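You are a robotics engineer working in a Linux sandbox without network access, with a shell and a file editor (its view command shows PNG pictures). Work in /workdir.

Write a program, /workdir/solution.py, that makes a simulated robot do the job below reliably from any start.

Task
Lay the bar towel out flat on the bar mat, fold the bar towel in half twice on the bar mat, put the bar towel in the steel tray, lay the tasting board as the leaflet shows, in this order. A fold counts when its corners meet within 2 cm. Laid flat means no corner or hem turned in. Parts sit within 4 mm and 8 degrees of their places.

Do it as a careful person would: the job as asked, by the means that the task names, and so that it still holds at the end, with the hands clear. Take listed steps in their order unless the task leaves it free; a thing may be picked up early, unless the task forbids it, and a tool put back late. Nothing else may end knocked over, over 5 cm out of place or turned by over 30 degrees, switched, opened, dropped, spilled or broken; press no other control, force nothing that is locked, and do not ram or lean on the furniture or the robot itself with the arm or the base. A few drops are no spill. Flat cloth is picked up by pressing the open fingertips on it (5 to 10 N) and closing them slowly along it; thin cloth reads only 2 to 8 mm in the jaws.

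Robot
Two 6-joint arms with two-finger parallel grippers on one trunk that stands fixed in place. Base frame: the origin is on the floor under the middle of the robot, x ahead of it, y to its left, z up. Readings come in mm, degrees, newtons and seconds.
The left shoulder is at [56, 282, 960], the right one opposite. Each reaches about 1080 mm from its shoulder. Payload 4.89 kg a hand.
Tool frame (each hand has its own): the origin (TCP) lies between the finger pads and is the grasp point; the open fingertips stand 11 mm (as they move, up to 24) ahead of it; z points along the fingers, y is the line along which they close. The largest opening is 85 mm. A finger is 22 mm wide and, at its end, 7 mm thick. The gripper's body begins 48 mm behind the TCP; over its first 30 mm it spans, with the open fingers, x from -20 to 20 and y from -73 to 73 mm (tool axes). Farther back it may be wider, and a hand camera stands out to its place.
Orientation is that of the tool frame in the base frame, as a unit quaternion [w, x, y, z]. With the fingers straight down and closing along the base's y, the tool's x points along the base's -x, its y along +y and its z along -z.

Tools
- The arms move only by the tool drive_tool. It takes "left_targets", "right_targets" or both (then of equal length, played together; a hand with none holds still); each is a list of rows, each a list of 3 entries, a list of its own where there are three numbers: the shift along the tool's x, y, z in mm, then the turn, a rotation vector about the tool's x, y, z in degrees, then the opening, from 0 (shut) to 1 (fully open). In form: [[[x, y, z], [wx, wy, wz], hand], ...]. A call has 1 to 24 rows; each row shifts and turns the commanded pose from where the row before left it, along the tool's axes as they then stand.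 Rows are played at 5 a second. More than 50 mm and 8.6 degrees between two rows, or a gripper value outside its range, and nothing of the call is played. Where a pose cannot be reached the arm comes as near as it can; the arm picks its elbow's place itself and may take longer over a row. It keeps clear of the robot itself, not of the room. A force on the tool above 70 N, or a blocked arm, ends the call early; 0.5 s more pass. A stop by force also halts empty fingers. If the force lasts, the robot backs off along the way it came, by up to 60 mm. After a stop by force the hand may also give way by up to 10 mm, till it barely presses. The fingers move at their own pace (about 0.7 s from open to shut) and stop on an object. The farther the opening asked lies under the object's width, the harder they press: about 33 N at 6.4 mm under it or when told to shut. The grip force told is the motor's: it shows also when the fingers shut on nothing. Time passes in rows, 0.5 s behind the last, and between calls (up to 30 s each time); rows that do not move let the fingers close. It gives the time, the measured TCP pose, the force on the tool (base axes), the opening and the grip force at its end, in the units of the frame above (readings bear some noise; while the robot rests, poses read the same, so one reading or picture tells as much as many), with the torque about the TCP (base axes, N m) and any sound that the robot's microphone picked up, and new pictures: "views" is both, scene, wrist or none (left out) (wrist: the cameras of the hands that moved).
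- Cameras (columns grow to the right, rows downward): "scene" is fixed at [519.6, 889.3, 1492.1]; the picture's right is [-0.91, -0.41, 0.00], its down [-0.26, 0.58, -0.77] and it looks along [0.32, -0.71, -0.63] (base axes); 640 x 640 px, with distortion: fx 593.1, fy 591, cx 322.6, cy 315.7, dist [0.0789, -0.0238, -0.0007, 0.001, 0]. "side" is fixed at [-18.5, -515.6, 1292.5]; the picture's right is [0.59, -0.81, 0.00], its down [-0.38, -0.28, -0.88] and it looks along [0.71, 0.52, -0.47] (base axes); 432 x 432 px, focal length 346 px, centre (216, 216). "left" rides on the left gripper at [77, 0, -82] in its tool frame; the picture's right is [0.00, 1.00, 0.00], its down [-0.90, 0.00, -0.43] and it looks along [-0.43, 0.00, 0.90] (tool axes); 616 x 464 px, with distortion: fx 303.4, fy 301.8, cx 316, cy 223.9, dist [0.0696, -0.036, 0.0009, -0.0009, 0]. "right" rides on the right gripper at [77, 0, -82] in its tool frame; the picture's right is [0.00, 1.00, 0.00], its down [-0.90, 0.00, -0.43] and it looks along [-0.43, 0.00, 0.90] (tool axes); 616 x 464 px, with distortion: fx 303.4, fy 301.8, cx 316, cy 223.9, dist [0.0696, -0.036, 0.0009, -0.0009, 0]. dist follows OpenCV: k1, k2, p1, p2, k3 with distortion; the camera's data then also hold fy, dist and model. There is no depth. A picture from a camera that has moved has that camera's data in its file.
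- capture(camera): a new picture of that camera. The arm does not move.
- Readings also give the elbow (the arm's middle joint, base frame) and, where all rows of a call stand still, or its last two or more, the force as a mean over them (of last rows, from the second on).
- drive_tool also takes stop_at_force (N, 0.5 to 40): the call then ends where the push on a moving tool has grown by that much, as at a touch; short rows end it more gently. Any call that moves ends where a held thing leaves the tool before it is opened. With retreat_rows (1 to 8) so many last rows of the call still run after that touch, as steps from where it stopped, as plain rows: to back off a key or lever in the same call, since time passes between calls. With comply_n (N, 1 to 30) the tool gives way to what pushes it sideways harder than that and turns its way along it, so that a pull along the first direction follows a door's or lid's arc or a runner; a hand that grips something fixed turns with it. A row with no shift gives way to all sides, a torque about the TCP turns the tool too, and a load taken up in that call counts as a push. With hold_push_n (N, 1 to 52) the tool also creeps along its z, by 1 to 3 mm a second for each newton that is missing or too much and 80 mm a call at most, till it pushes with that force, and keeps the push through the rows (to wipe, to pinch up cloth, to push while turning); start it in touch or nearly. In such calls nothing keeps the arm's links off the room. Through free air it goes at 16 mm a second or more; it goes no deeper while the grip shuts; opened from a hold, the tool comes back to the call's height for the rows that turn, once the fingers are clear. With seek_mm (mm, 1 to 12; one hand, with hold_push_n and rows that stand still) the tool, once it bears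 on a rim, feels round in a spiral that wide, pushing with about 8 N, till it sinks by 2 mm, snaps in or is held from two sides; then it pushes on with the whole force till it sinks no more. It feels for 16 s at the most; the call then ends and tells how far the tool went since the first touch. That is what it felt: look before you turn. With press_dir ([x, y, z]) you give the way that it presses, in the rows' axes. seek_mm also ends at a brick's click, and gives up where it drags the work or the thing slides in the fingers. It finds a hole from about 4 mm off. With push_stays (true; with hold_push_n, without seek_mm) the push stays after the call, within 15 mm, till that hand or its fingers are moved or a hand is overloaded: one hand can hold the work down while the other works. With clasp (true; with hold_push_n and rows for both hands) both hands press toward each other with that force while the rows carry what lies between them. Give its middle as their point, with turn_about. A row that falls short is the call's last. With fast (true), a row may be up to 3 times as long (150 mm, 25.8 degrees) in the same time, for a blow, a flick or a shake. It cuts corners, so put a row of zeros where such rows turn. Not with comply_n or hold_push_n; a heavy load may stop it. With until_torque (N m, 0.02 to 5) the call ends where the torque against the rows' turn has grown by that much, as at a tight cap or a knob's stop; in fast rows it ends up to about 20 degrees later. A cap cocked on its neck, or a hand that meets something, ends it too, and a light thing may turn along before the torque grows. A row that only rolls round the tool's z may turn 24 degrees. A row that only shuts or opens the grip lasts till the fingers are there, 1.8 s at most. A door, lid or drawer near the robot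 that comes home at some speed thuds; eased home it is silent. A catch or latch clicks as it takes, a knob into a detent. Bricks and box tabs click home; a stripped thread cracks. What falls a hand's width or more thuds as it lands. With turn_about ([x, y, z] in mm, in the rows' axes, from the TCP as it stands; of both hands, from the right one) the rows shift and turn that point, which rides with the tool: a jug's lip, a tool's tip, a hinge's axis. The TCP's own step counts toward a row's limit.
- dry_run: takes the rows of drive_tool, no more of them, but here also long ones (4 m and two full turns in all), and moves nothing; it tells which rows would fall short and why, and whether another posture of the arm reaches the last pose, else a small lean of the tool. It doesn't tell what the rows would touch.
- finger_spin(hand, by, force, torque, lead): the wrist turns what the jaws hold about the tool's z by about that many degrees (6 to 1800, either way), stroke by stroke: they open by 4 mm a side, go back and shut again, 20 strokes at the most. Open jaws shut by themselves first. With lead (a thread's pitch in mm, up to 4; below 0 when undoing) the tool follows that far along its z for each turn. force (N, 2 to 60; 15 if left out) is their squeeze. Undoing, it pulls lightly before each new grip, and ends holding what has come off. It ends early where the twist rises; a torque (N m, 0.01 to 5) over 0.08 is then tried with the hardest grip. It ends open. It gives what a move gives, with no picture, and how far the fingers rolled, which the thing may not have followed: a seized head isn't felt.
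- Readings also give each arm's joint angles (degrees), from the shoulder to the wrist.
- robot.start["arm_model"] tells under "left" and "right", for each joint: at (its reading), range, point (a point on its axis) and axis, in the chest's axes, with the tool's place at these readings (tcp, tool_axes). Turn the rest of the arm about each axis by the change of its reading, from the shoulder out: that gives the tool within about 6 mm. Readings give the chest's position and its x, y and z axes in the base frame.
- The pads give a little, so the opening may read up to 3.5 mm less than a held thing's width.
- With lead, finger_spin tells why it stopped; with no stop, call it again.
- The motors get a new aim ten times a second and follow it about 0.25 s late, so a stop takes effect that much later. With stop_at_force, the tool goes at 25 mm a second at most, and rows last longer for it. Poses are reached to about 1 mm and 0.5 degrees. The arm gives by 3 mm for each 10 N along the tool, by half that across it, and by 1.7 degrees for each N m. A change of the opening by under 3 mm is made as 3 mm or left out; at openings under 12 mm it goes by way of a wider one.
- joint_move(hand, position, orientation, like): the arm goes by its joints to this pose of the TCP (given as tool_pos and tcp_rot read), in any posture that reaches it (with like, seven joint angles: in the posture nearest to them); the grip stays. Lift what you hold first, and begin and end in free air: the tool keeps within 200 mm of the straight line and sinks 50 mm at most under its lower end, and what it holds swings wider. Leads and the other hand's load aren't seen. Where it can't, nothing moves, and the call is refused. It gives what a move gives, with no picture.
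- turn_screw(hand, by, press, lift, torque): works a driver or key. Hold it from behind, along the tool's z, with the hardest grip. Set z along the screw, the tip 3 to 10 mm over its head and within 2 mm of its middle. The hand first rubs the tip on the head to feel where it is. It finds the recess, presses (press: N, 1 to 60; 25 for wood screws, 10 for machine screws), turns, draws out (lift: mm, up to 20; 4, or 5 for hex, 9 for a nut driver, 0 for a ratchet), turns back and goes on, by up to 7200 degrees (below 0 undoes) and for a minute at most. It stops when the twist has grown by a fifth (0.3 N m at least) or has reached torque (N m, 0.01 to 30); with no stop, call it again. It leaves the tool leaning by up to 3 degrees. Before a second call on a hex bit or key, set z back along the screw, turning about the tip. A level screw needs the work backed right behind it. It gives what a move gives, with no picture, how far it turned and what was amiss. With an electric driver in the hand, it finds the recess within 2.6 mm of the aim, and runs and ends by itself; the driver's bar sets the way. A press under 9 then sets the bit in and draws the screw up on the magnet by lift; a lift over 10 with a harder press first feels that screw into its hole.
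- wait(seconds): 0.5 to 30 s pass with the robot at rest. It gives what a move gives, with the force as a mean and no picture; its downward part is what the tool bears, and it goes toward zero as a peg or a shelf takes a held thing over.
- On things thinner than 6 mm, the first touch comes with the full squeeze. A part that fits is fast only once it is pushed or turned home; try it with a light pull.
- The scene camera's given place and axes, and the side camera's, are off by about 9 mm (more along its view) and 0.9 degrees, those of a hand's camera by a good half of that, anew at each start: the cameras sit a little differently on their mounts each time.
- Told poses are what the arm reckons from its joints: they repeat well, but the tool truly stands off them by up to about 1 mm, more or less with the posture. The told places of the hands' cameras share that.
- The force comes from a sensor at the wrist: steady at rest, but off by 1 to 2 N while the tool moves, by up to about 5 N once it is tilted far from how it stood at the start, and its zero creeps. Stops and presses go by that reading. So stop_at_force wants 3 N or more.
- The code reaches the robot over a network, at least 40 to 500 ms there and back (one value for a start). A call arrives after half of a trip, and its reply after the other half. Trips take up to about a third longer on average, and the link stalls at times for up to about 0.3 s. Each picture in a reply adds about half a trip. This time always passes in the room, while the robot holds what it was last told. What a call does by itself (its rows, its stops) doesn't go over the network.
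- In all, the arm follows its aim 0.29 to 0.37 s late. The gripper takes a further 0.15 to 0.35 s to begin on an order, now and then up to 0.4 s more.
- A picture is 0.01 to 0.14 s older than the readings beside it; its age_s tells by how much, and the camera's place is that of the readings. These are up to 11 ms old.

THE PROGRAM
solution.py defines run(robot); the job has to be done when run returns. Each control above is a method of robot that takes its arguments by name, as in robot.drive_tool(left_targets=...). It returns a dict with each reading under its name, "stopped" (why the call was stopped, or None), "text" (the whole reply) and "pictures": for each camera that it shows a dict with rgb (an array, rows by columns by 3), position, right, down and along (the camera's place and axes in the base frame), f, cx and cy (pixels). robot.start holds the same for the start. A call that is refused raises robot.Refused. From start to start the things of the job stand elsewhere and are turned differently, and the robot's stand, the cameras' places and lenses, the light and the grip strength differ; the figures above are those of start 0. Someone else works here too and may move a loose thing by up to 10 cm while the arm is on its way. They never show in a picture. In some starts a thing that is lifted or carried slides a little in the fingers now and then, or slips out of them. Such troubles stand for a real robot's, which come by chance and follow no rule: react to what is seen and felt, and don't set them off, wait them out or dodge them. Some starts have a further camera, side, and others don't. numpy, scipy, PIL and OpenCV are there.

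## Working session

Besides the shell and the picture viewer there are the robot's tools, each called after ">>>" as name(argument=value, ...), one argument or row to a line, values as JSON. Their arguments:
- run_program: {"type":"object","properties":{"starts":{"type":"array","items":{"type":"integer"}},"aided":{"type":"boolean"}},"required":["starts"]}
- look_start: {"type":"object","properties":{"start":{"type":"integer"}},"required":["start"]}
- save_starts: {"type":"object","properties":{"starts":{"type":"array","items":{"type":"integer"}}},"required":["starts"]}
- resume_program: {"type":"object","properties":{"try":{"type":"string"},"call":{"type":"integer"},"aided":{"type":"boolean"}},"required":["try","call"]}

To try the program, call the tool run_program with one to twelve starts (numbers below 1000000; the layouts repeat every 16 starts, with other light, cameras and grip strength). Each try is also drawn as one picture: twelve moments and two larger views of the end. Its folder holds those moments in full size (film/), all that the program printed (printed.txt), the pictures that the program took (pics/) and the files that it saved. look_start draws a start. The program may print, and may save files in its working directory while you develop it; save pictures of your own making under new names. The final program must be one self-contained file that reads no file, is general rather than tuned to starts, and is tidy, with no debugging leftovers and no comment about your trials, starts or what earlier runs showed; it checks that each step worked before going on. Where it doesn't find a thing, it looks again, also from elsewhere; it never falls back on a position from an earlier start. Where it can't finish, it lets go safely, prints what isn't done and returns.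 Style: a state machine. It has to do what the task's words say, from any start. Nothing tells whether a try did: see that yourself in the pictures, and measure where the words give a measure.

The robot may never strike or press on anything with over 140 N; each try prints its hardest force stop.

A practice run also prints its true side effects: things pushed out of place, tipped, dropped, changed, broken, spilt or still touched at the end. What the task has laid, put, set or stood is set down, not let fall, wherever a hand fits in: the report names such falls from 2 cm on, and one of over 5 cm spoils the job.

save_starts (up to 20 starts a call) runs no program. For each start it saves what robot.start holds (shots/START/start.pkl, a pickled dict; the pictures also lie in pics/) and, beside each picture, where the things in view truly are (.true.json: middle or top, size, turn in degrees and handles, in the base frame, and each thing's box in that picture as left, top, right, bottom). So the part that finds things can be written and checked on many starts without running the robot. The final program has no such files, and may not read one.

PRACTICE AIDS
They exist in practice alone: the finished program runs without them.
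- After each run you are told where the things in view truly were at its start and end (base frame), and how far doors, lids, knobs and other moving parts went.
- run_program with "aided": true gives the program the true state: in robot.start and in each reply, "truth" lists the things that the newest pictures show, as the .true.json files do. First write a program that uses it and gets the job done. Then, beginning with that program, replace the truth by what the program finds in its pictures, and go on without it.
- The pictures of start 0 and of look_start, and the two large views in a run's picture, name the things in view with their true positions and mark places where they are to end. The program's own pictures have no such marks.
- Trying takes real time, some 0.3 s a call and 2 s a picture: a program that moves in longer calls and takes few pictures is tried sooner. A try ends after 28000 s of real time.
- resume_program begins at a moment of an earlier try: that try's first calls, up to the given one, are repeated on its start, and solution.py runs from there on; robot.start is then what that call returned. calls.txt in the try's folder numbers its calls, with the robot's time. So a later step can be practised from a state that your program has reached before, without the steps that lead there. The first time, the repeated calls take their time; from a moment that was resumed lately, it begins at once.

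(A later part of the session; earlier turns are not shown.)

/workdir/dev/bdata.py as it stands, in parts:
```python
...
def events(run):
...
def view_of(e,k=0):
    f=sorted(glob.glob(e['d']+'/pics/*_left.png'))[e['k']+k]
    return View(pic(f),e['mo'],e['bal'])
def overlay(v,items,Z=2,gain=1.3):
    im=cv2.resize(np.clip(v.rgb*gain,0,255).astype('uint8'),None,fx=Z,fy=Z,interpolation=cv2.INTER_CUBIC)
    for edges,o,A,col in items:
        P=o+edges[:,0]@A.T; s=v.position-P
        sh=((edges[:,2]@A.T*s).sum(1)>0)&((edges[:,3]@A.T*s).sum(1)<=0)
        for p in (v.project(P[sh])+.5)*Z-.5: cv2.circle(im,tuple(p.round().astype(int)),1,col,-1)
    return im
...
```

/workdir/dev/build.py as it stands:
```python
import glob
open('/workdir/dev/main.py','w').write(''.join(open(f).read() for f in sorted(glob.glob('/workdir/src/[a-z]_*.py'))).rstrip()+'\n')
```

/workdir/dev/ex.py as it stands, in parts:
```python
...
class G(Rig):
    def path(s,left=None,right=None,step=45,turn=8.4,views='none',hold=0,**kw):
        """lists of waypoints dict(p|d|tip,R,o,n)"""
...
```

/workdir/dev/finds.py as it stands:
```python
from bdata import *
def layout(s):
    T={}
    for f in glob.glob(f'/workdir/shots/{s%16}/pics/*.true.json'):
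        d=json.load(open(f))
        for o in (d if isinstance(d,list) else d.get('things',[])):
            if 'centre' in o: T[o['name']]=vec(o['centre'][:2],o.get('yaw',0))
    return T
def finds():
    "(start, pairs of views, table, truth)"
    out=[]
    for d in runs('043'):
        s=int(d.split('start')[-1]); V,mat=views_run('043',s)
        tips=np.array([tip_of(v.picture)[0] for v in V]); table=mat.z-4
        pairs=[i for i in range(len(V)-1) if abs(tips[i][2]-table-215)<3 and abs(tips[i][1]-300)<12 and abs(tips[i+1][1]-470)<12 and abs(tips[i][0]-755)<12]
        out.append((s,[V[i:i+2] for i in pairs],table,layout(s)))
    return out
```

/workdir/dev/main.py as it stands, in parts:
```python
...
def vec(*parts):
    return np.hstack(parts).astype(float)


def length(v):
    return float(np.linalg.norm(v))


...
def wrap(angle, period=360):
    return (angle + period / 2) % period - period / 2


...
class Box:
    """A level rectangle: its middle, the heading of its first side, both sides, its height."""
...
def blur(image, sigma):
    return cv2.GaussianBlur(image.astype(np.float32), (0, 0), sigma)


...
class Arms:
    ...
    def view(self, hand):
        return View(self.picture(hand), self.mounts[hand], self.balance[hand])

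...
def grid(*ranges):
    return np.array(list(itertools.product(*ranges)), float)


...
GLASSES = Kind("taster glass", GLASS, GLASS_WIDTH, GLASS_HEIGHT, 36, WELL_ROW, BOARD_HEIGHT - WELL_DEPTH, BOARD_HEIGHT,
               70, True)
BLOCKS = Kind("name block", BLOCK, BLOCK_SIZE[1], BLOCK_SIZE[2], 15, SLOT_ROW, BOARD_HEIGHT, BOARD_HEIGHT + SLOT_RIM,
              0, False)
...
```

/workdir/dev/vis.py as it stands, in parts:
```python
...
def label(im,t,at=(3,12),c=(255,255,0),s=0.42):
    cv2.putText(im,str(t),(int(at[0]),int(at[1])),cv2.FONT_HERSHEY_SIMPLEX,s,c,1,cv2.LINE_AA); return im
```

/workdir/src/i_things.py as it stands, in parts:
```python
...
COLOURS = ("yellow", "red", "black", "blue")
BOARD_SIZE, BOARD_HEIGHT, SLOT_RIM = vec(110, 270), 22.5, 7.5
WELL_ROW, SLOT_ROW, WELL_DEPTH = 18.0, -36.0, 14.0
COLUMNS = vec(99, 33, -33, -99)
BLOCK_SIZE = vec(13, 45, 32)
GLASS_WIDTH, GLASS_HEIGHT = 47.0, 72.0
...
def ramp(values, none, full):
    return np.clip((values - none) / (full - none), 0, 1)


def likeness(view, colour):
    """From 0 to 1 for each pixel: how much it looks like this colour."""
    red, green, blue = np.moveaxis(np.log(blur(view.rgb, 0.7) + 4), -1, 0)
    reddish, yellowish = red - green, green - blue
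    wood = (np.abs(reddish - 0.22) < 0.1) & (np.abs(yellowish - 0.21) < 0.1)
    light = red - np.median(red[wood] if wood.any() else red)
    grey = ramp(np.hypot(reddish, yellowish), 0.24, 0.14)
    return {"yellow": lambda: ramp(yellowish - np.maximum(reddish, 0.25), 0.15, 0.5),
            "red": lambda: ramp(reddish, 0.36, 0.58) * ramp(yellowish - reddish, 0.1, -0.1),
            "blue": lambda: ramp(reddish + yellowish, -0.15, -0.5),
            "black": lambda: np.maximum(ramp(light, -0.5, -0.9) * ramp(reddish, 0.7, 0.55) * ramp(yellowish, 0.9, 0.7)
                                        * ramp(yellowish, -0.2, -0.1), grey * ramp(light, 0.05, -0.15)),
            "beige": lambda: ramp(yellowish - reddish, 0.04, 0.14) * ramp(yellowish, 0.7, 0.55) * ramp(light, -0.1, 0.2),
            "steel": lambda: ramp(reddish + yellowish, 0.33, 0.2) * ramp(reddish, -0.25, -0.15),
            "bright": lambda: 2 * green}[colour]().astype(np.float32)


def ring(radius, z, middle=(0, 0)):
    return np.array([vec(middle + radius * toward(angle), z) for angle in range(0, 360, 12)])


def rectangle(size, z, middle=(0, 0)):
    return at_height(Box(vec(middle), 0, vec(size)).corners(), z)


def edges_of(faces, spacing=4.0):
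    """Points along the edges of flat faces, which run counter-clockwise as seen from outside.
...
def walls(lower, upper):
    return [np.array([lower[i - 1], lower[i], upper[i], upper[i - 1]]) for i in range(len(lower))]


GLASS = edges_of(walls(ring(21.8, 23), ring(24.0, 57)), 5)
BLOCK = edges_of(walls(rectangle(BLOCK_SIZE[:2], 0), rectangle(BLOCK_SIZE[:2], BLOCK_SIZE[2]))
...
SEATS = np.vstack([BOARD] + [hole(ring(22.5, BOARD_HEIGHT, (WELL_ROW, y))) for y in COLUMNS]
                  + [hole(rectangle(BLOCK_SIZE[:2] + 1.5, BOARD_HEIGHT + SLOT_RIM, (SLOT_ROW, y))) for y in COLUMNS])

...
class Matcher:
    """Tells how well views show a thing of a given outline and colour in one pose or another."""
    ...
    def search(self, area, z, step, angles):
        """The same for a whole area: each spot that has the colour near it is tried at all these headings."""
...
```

View /workdir/view/m.png

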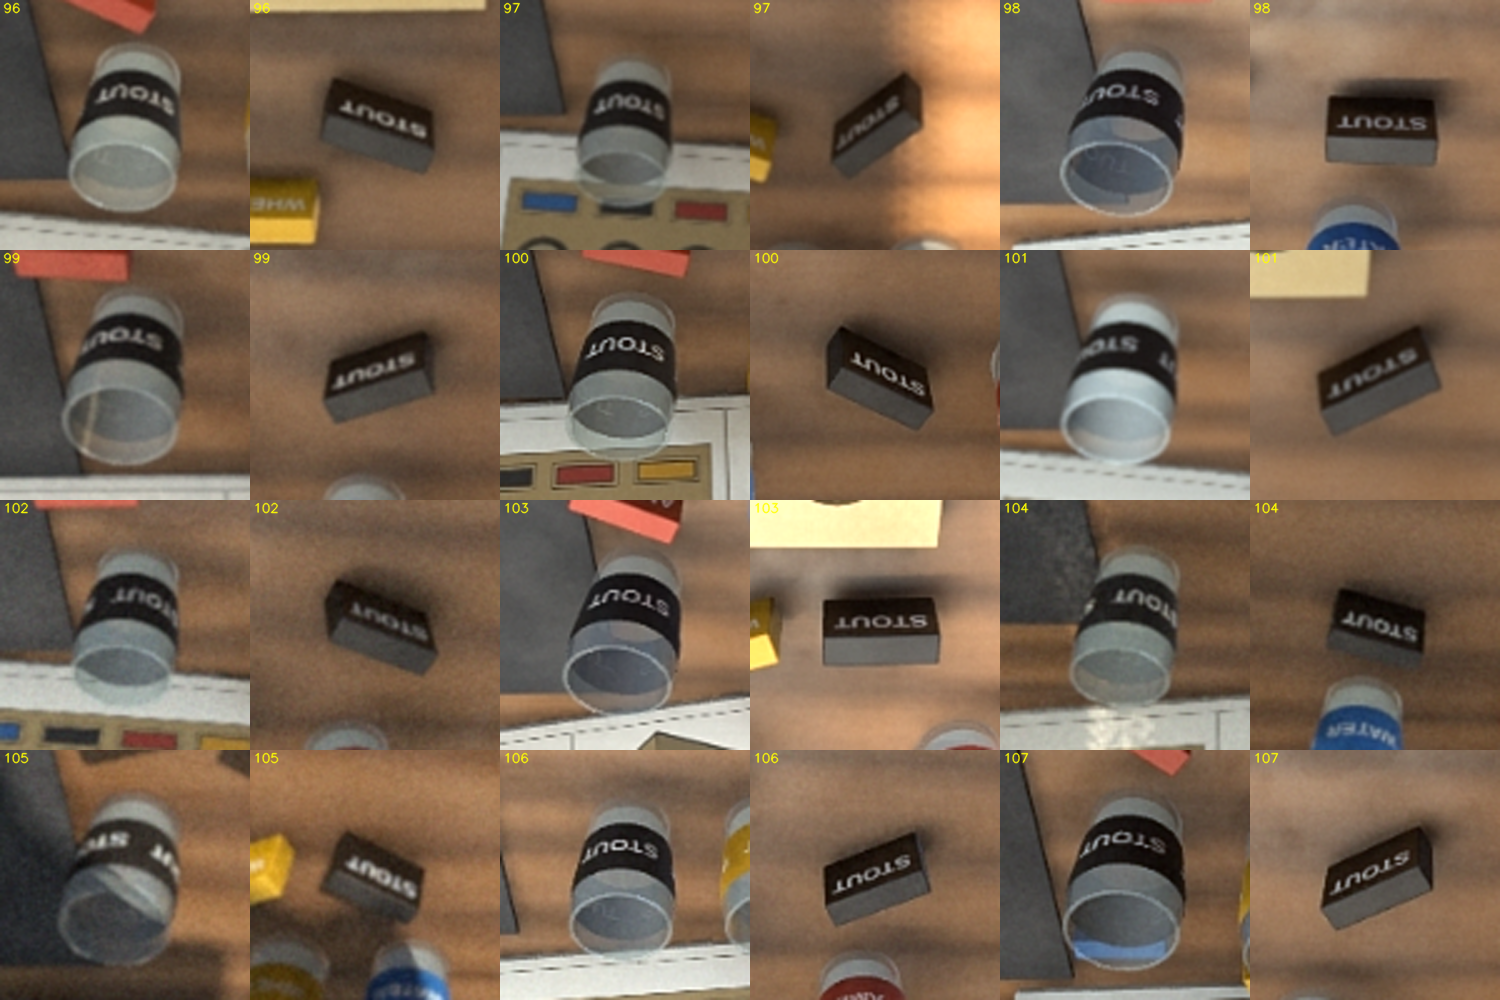

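```bash
cd /workdir; python3 - <<'EOF'
import re
p='src/i_things.py'; s=open(p).read()
s=s.replace("WELL_ROW, SLOT_ROW, WELL_DEPTH = 18.0, -36.0, 14.0","WELL_ROW, SLOT_ROW, WELL_DEPTH = 18.0, -36.0, 12.5")
s=s.replace("BLOCK_SIZE = vec(13, 45, 32)","BLOCK_SIZE, SLOT_SIZE = vec(12, 44.5, 32), vec(14, 46)")
s=s.replace("rectangle(BLOCK_SIZE[:2] + 1.5, BOARD_HEIGHT + SLOT_RIM","rectangle(SLOT_SIZE, BOARD_HEIGHT + SLOT_RIM")
s=s.replace("GLASS = edges_of(walls(ring(21.8, 23), ring(24.0, 57)), 5)","GLASS = edges_of(walls(ring(21.7, 24), ring(23.8, 40)) + walls(ring(23.8, 40), ring(23.3, 56)), 5)")
a=s.index("def likeness"); b=s.index("def ring")
s=s[:a]+'''def likeness(view, colour):
    """For each pixel: how much it looks like this colour, from 0 to 1; the deepest black goes higher."""
    red, green, blue = np.moveaxis(np.log(blur(view.rgb, 0.7) + 4), -1, 0)
    reddish, yellowish = red - green, green - blue
    wood = (np.abs(reddish - 0.25) < 0.15) & (np.abs(yellowish - 0.25) < 0.15)
    wood = wood if wood.any() else ~wood
    light, warm = red - np.median(red[wood]), reddish + yellowish - np.median((reddish + yellowish)[wood])
    plain = ramp(reddish, 0.75, 0.55) * ramp(yellowish, 0.9, 0.7) * ramp(reddish + yellowish, -0.6, -0.35)
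    return {"yellow": lambda: ramp(yellowish - np.maximum(reddish, 0.25), 0.15, 0.5),
            "red": lambda: ramp(reddish, 0.36, 0.58) * ramp(yellowish - reddish, 0.1, -0.1),
            "blue": lambda: ramp(reddish + yellowish, -0.15, -0.5),
            "black": lambda: plain * np.clip(-1.3 * (light + np.maximum(warm, -0.5)), 0, 2.5),
            "beige": lambda: ramp(yellowish - reddish, 0.04, 0.14) * ramp(yellowish, 0.7, 0.55) * ramp(light, -0.1, 0.2),
            "steel": lambda: ramp(reddish + yellowish, 0.33, 0.2) * ramp(reddish, -0.25, -0.15),
            "bright": lambda: 2 * green}[colour]().astype(np.float32)


'''+s[b:]
open(p,'w').write(s)
EOF
python3 dev/build.py
cat > /tmp/t2.py <<'EOF'
import sys; sys.path.insert(0,'/workdir/dev')
from finds import *
import time
cols=sys.argv[1:] or COLOURS
for s,pairs,table,T in finds():
    area=Box(vec(815,370),0,vec(440,640)); out=[]
    for kind in (GLASSES,BLOCKS):
        for c in cols:
            t0=time.time()
            V=pairs[0] if kind.round or len(pairs)<5 or s in (99,103) else pairs[4]
            m=Matcher(V,kind.edges,c); ang=[0] if kind.round else np.arange(-90,90,15)
            p,sc=m.search(area,table,4,ang); t=T[f'{c} {kind.name}']
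            out.append(f"{c[:3]}{kind.name.split()[1][0]} {sc:.2f} {length(p[:2]-t[:2]):.0f}"+('' if kind.round else f" {wrap(p[2]-t[2]-90,180):.0f}")+f" {time.time()-t0:.1f}s")
    print(s,' | '.join(out))
EOF
python3 /tmp/t2.py
```

```text
96 yelg 0.76 1 0.7s | redg 0.82 2 0.5s | blag 0.85 2 2.8s | blug 0.83 3 0.5s | yelb 0.94 2 2 0.7s | redb 0.93 1 1 0.5s | blab 0.74 2 1 6.4s | blub 0.90 2 -0 0.4s
97 yelg 0.47 252 0.6s | redg 0.82 0 0.7s | blag 0.88 2 2.6s | blug 0.79 1 0.6s | yelb 0.33 327 -61 0.5s | redb 0.92 1 1 0.5s | blab 0.83 1 2 6.3s | blub 0.91 0 1 0.5s
98 yelg 0.80 2 0.8s | redg 0.82 2 0.7s | blag 0.87 1 3.4s | blug 0.86 2 0.7s | yelb 0.93 2 1 0.8s | redb 0.92 1 1 0.6s | blab 0.88 2 -0 9.5s | blub 0.94 2 1 0.8s
99 yelg 0.78 1 0.8s | redg 0.81 2 0.7s | blag 0.85 1 3.1s | blug 0.82 2 0.7s | yelb 0.36 55 30 1.0s | redb 0.92 1 -0 0.8s | blab 0.95 1 0 7.9s | blub 0.94 1 0 0.7s
100 yelg 0.79 0 0.9s | redg 0.81 1 0.7s | blag 0.86 1 3.1s | blug 0.83 1 0.6s | yelb 0.94 0 -0 0.8s | redb 0.93 1 1 0.5s | blab 0.81 1 0 7.1s | blub 0.95 1 1 0.5s
101 yelg 0.78 2 0.7s | redg 0.81 2 0.7s | blag 0.86 1 3.2s | blug 0.84 2 0.6s | yelb 0.92 2 2 0.8s | redb 0.92 1 1 0.5s | blab 0.83 0 -0 6.9s | blub 0.86 1 -1 0.5s
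102 yelg 0.77 1 0.7s | redg 0.80 2 0.7s | blag 0.90 1 3.0s | blug 0.81 2 0.6s | yelb 0.94 1 1 0.8s | redb 0.93 0 0 0.5s | blab 0.83 1 0 7.2s | blub 0.93 1 0 0.5s
103 yelg 0.77 2 0.7s | redg 0.82 2 0.6s | blag 0.87 2 3.3s | blug 0.83 1 0.6s | yelb 0.92 1 1 0.9s | redb 0.97 2 0 0.7s | blab 0.92 1 0 9.1s | blub 0.95 2 2 0.7s
104 yelg 0.77 1 0.7s | redg 0.84 1 0.6s | blag 0.86 1 2.9s | blug 0.87 2 0.6s | yelb 0.94 1 1 0.7s | redb 0.94 1 1 0.5s | blab 0.91 1 -2 6.4s | blub 0.96 1 2 0.5s
105 yelg 0.78 1 0.7s | redg 0.75 1 0.6s | blag 0.70 1 3.0s | blug 0.80 0 0.6s | yelb 0.79 2 -3 0.8s | redb 0.89 1 -2 0.5s | blab 0.83 1 0 8.8s | blub 0.96 0 0 0.5s
106 yelg 0.75 2 0.8s | redg 0.81 2 0.8s | blag 0.89 1 3.4s | blug 0.86 1 0.7s | yelb 0.92 1 2 0.7s | redb 0.92 2 1 0.5s | blab 0.97 2 0 8.7s | blub 0.83 1 0 0.5s
107 yelg 0.80 1 0.9s | redg 0.83 1 0.8s | blag 0.87 1 3.3s | blug 0.86 1 0.8s | yelb 0.91 1 -0 0.9s | redb 0.92 1 1 0.6s | blab 0.88 1 1 8.3s | blub 0.96 2 1 0.6s
```

```bash
cd /workdir; cat > /tmp/t3.py <<'EOF'
import sys; sys.path.insert(0,'/workdir/dev')
from finds import *
ims=[]
for s,pairs,table,T in finds():
    if s==97:
        for V in (pairs[0],pairs[4]):
            for v in V:
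                ims+=[np.clip(v.rgb,0,255).astype('uint8'),(likeness(v,'yellow')*255).astype('uint8')]
grid(ims,4,scale=0.75)
EOF
python3 /tmp/t3.py; grep -n "yellow" runs/043_start97/log.txt | cut -c1-120
```

```text
2:34s #11 leaflet 1.0 ('yellow', 'red', 'black', 'blue') o 85.1 0.0
3:36s #12 leaflet 1.0 ('yellow', 'red', 'black', 'blue') o 85.1 0.0
6:41s #14 found taster glass yellow [931. 328.   0.] 0.8 o 85.1 0.0
8:TAKE yellow taster glass ([930.0, 329.0, 776.0], -81.0, 0)
9:49s #15 close yellow [930. 329.   0.] 0.7 o 85.1 0.0
58:194s #63 found name block yellow [849. 390. -22.] 0.9 o 84.8 0.0
60:TAKE yellow name block ([849.0, 390.0, 756.0], -112.0, 0)
61:204s #64 close yellow [849. 390. -22.] 1.0 o 84.8 0.0
```

View /workdir/view/m.png

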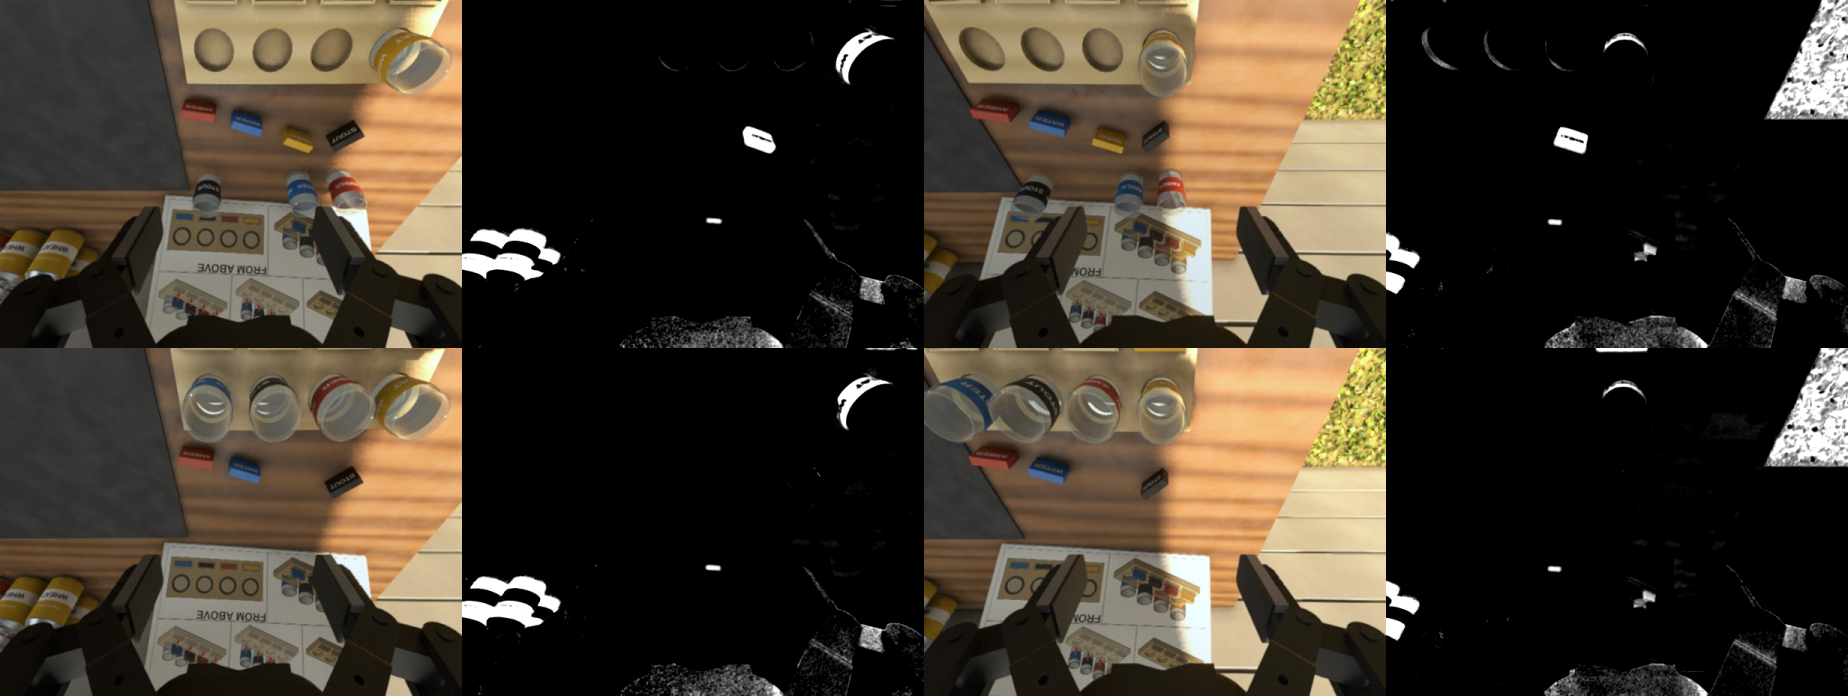

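```bash
cd /workdir; cat > /tmp/t4.py <<'EOF'
import sys; sys.path.insert(0,'/workdir/dev')
from finds import *
E=[e for e in events('043') if e['what']=='hover']
print(len(E))
ims=[]
for e in E:
    if e['start'] in (107,105) and e['name'].split()[0] in ('yellow','blue','black') :
        v=view_of(e); T=layout(e['start'])['tasting board']
        im=overlay(v,[(SEATS,vec(705,370,e['table']),np.eye(3),(0,255,0))],Z=1)
        ims.append(label(im,f"{e['start']} {e['name']}"))
grid(ims[:9],3)
EOF
python3 /tmp/t4.py; grep -n "seat\|TROUBLE" runs/043_start107/log.txt | cut -c1-120
```

```text
70
13:57s #19 seat [705.4, 370.3, -0.2] 0.7 [705.4, 370.4, -0.2] 0.7 o 45.2 0.0
26:88s #31 seat [705.4, 370.4, 0.1] 0.7 [705.3, 370.2, 0.1] 0.7 o 45.2 0.0
38:119s #43 seat [705.7, 370.5, -0.1] 0.7 [705.8, 370.4, -0.1] 0.7 o 45.9 0.0
49:147s #55 seat [705.7, 370.4, -0.0] 0.4 [705.5, 370.6, -0.0] 0.7 o 45.9 0.0
63:186s #67 seat [705.7, 370.9, 0.2] 0.5 [705.7, 370.7, 0.2] 0.6 o 45.2 0.0
76:221s #79 seat [705.2, 370.4, 0.2] 0.4 [705.3, 370.4, 0.2] 0.3 o 44.9 0.0
90:261s #92 seat [705.0, 370.9, 0.1] 0.4 [704.6, 371.1, 0.1] 0.3 o 44.9 0.0
103:294s #105 seat [705.4, 370.6, -0.3] 0.3 [705.4, 370.7, -0.3] 0.4 o 45.2 0.0
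104:TROUBLE board movedTraceback (most recent call last):
  File "/tmp/t4.py", line 8, in <module>
    v=view_of(e); T=layout(e['start'])['tasting board']
                    ~~~~~~~~~~~~~~~~~~^^^^^^^^^^^^^^^^^
KeyError: 'tasting board'
```

View /workdir/view/m.png

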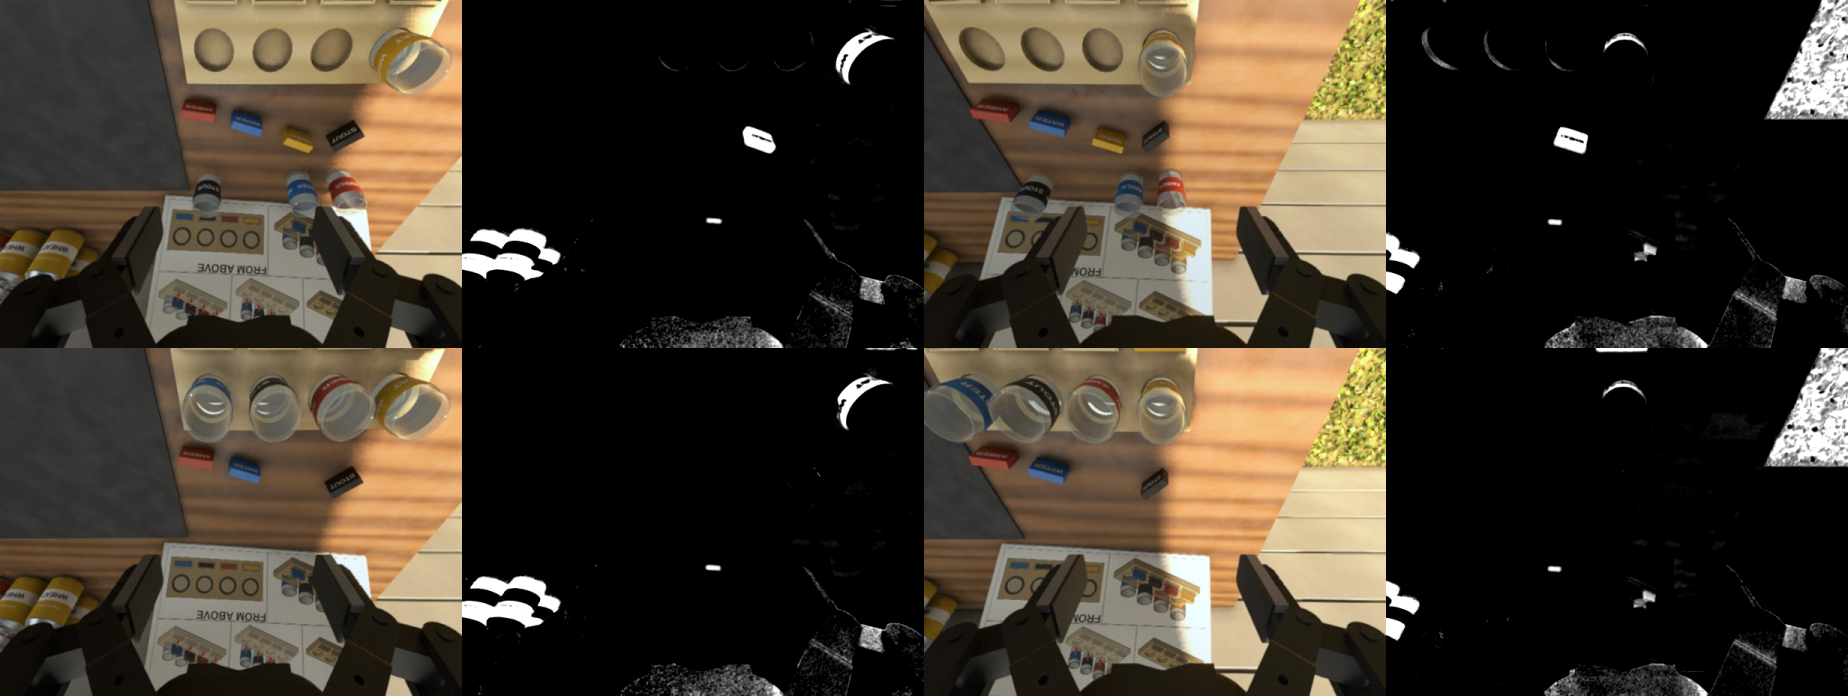

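```bash
cd /workdir; sed -i "s/; T=layout(e\['start'\])\['tasting board'\]//" /tmp/t4.py; python3 /tmp/t4.py
```

```text
70
```

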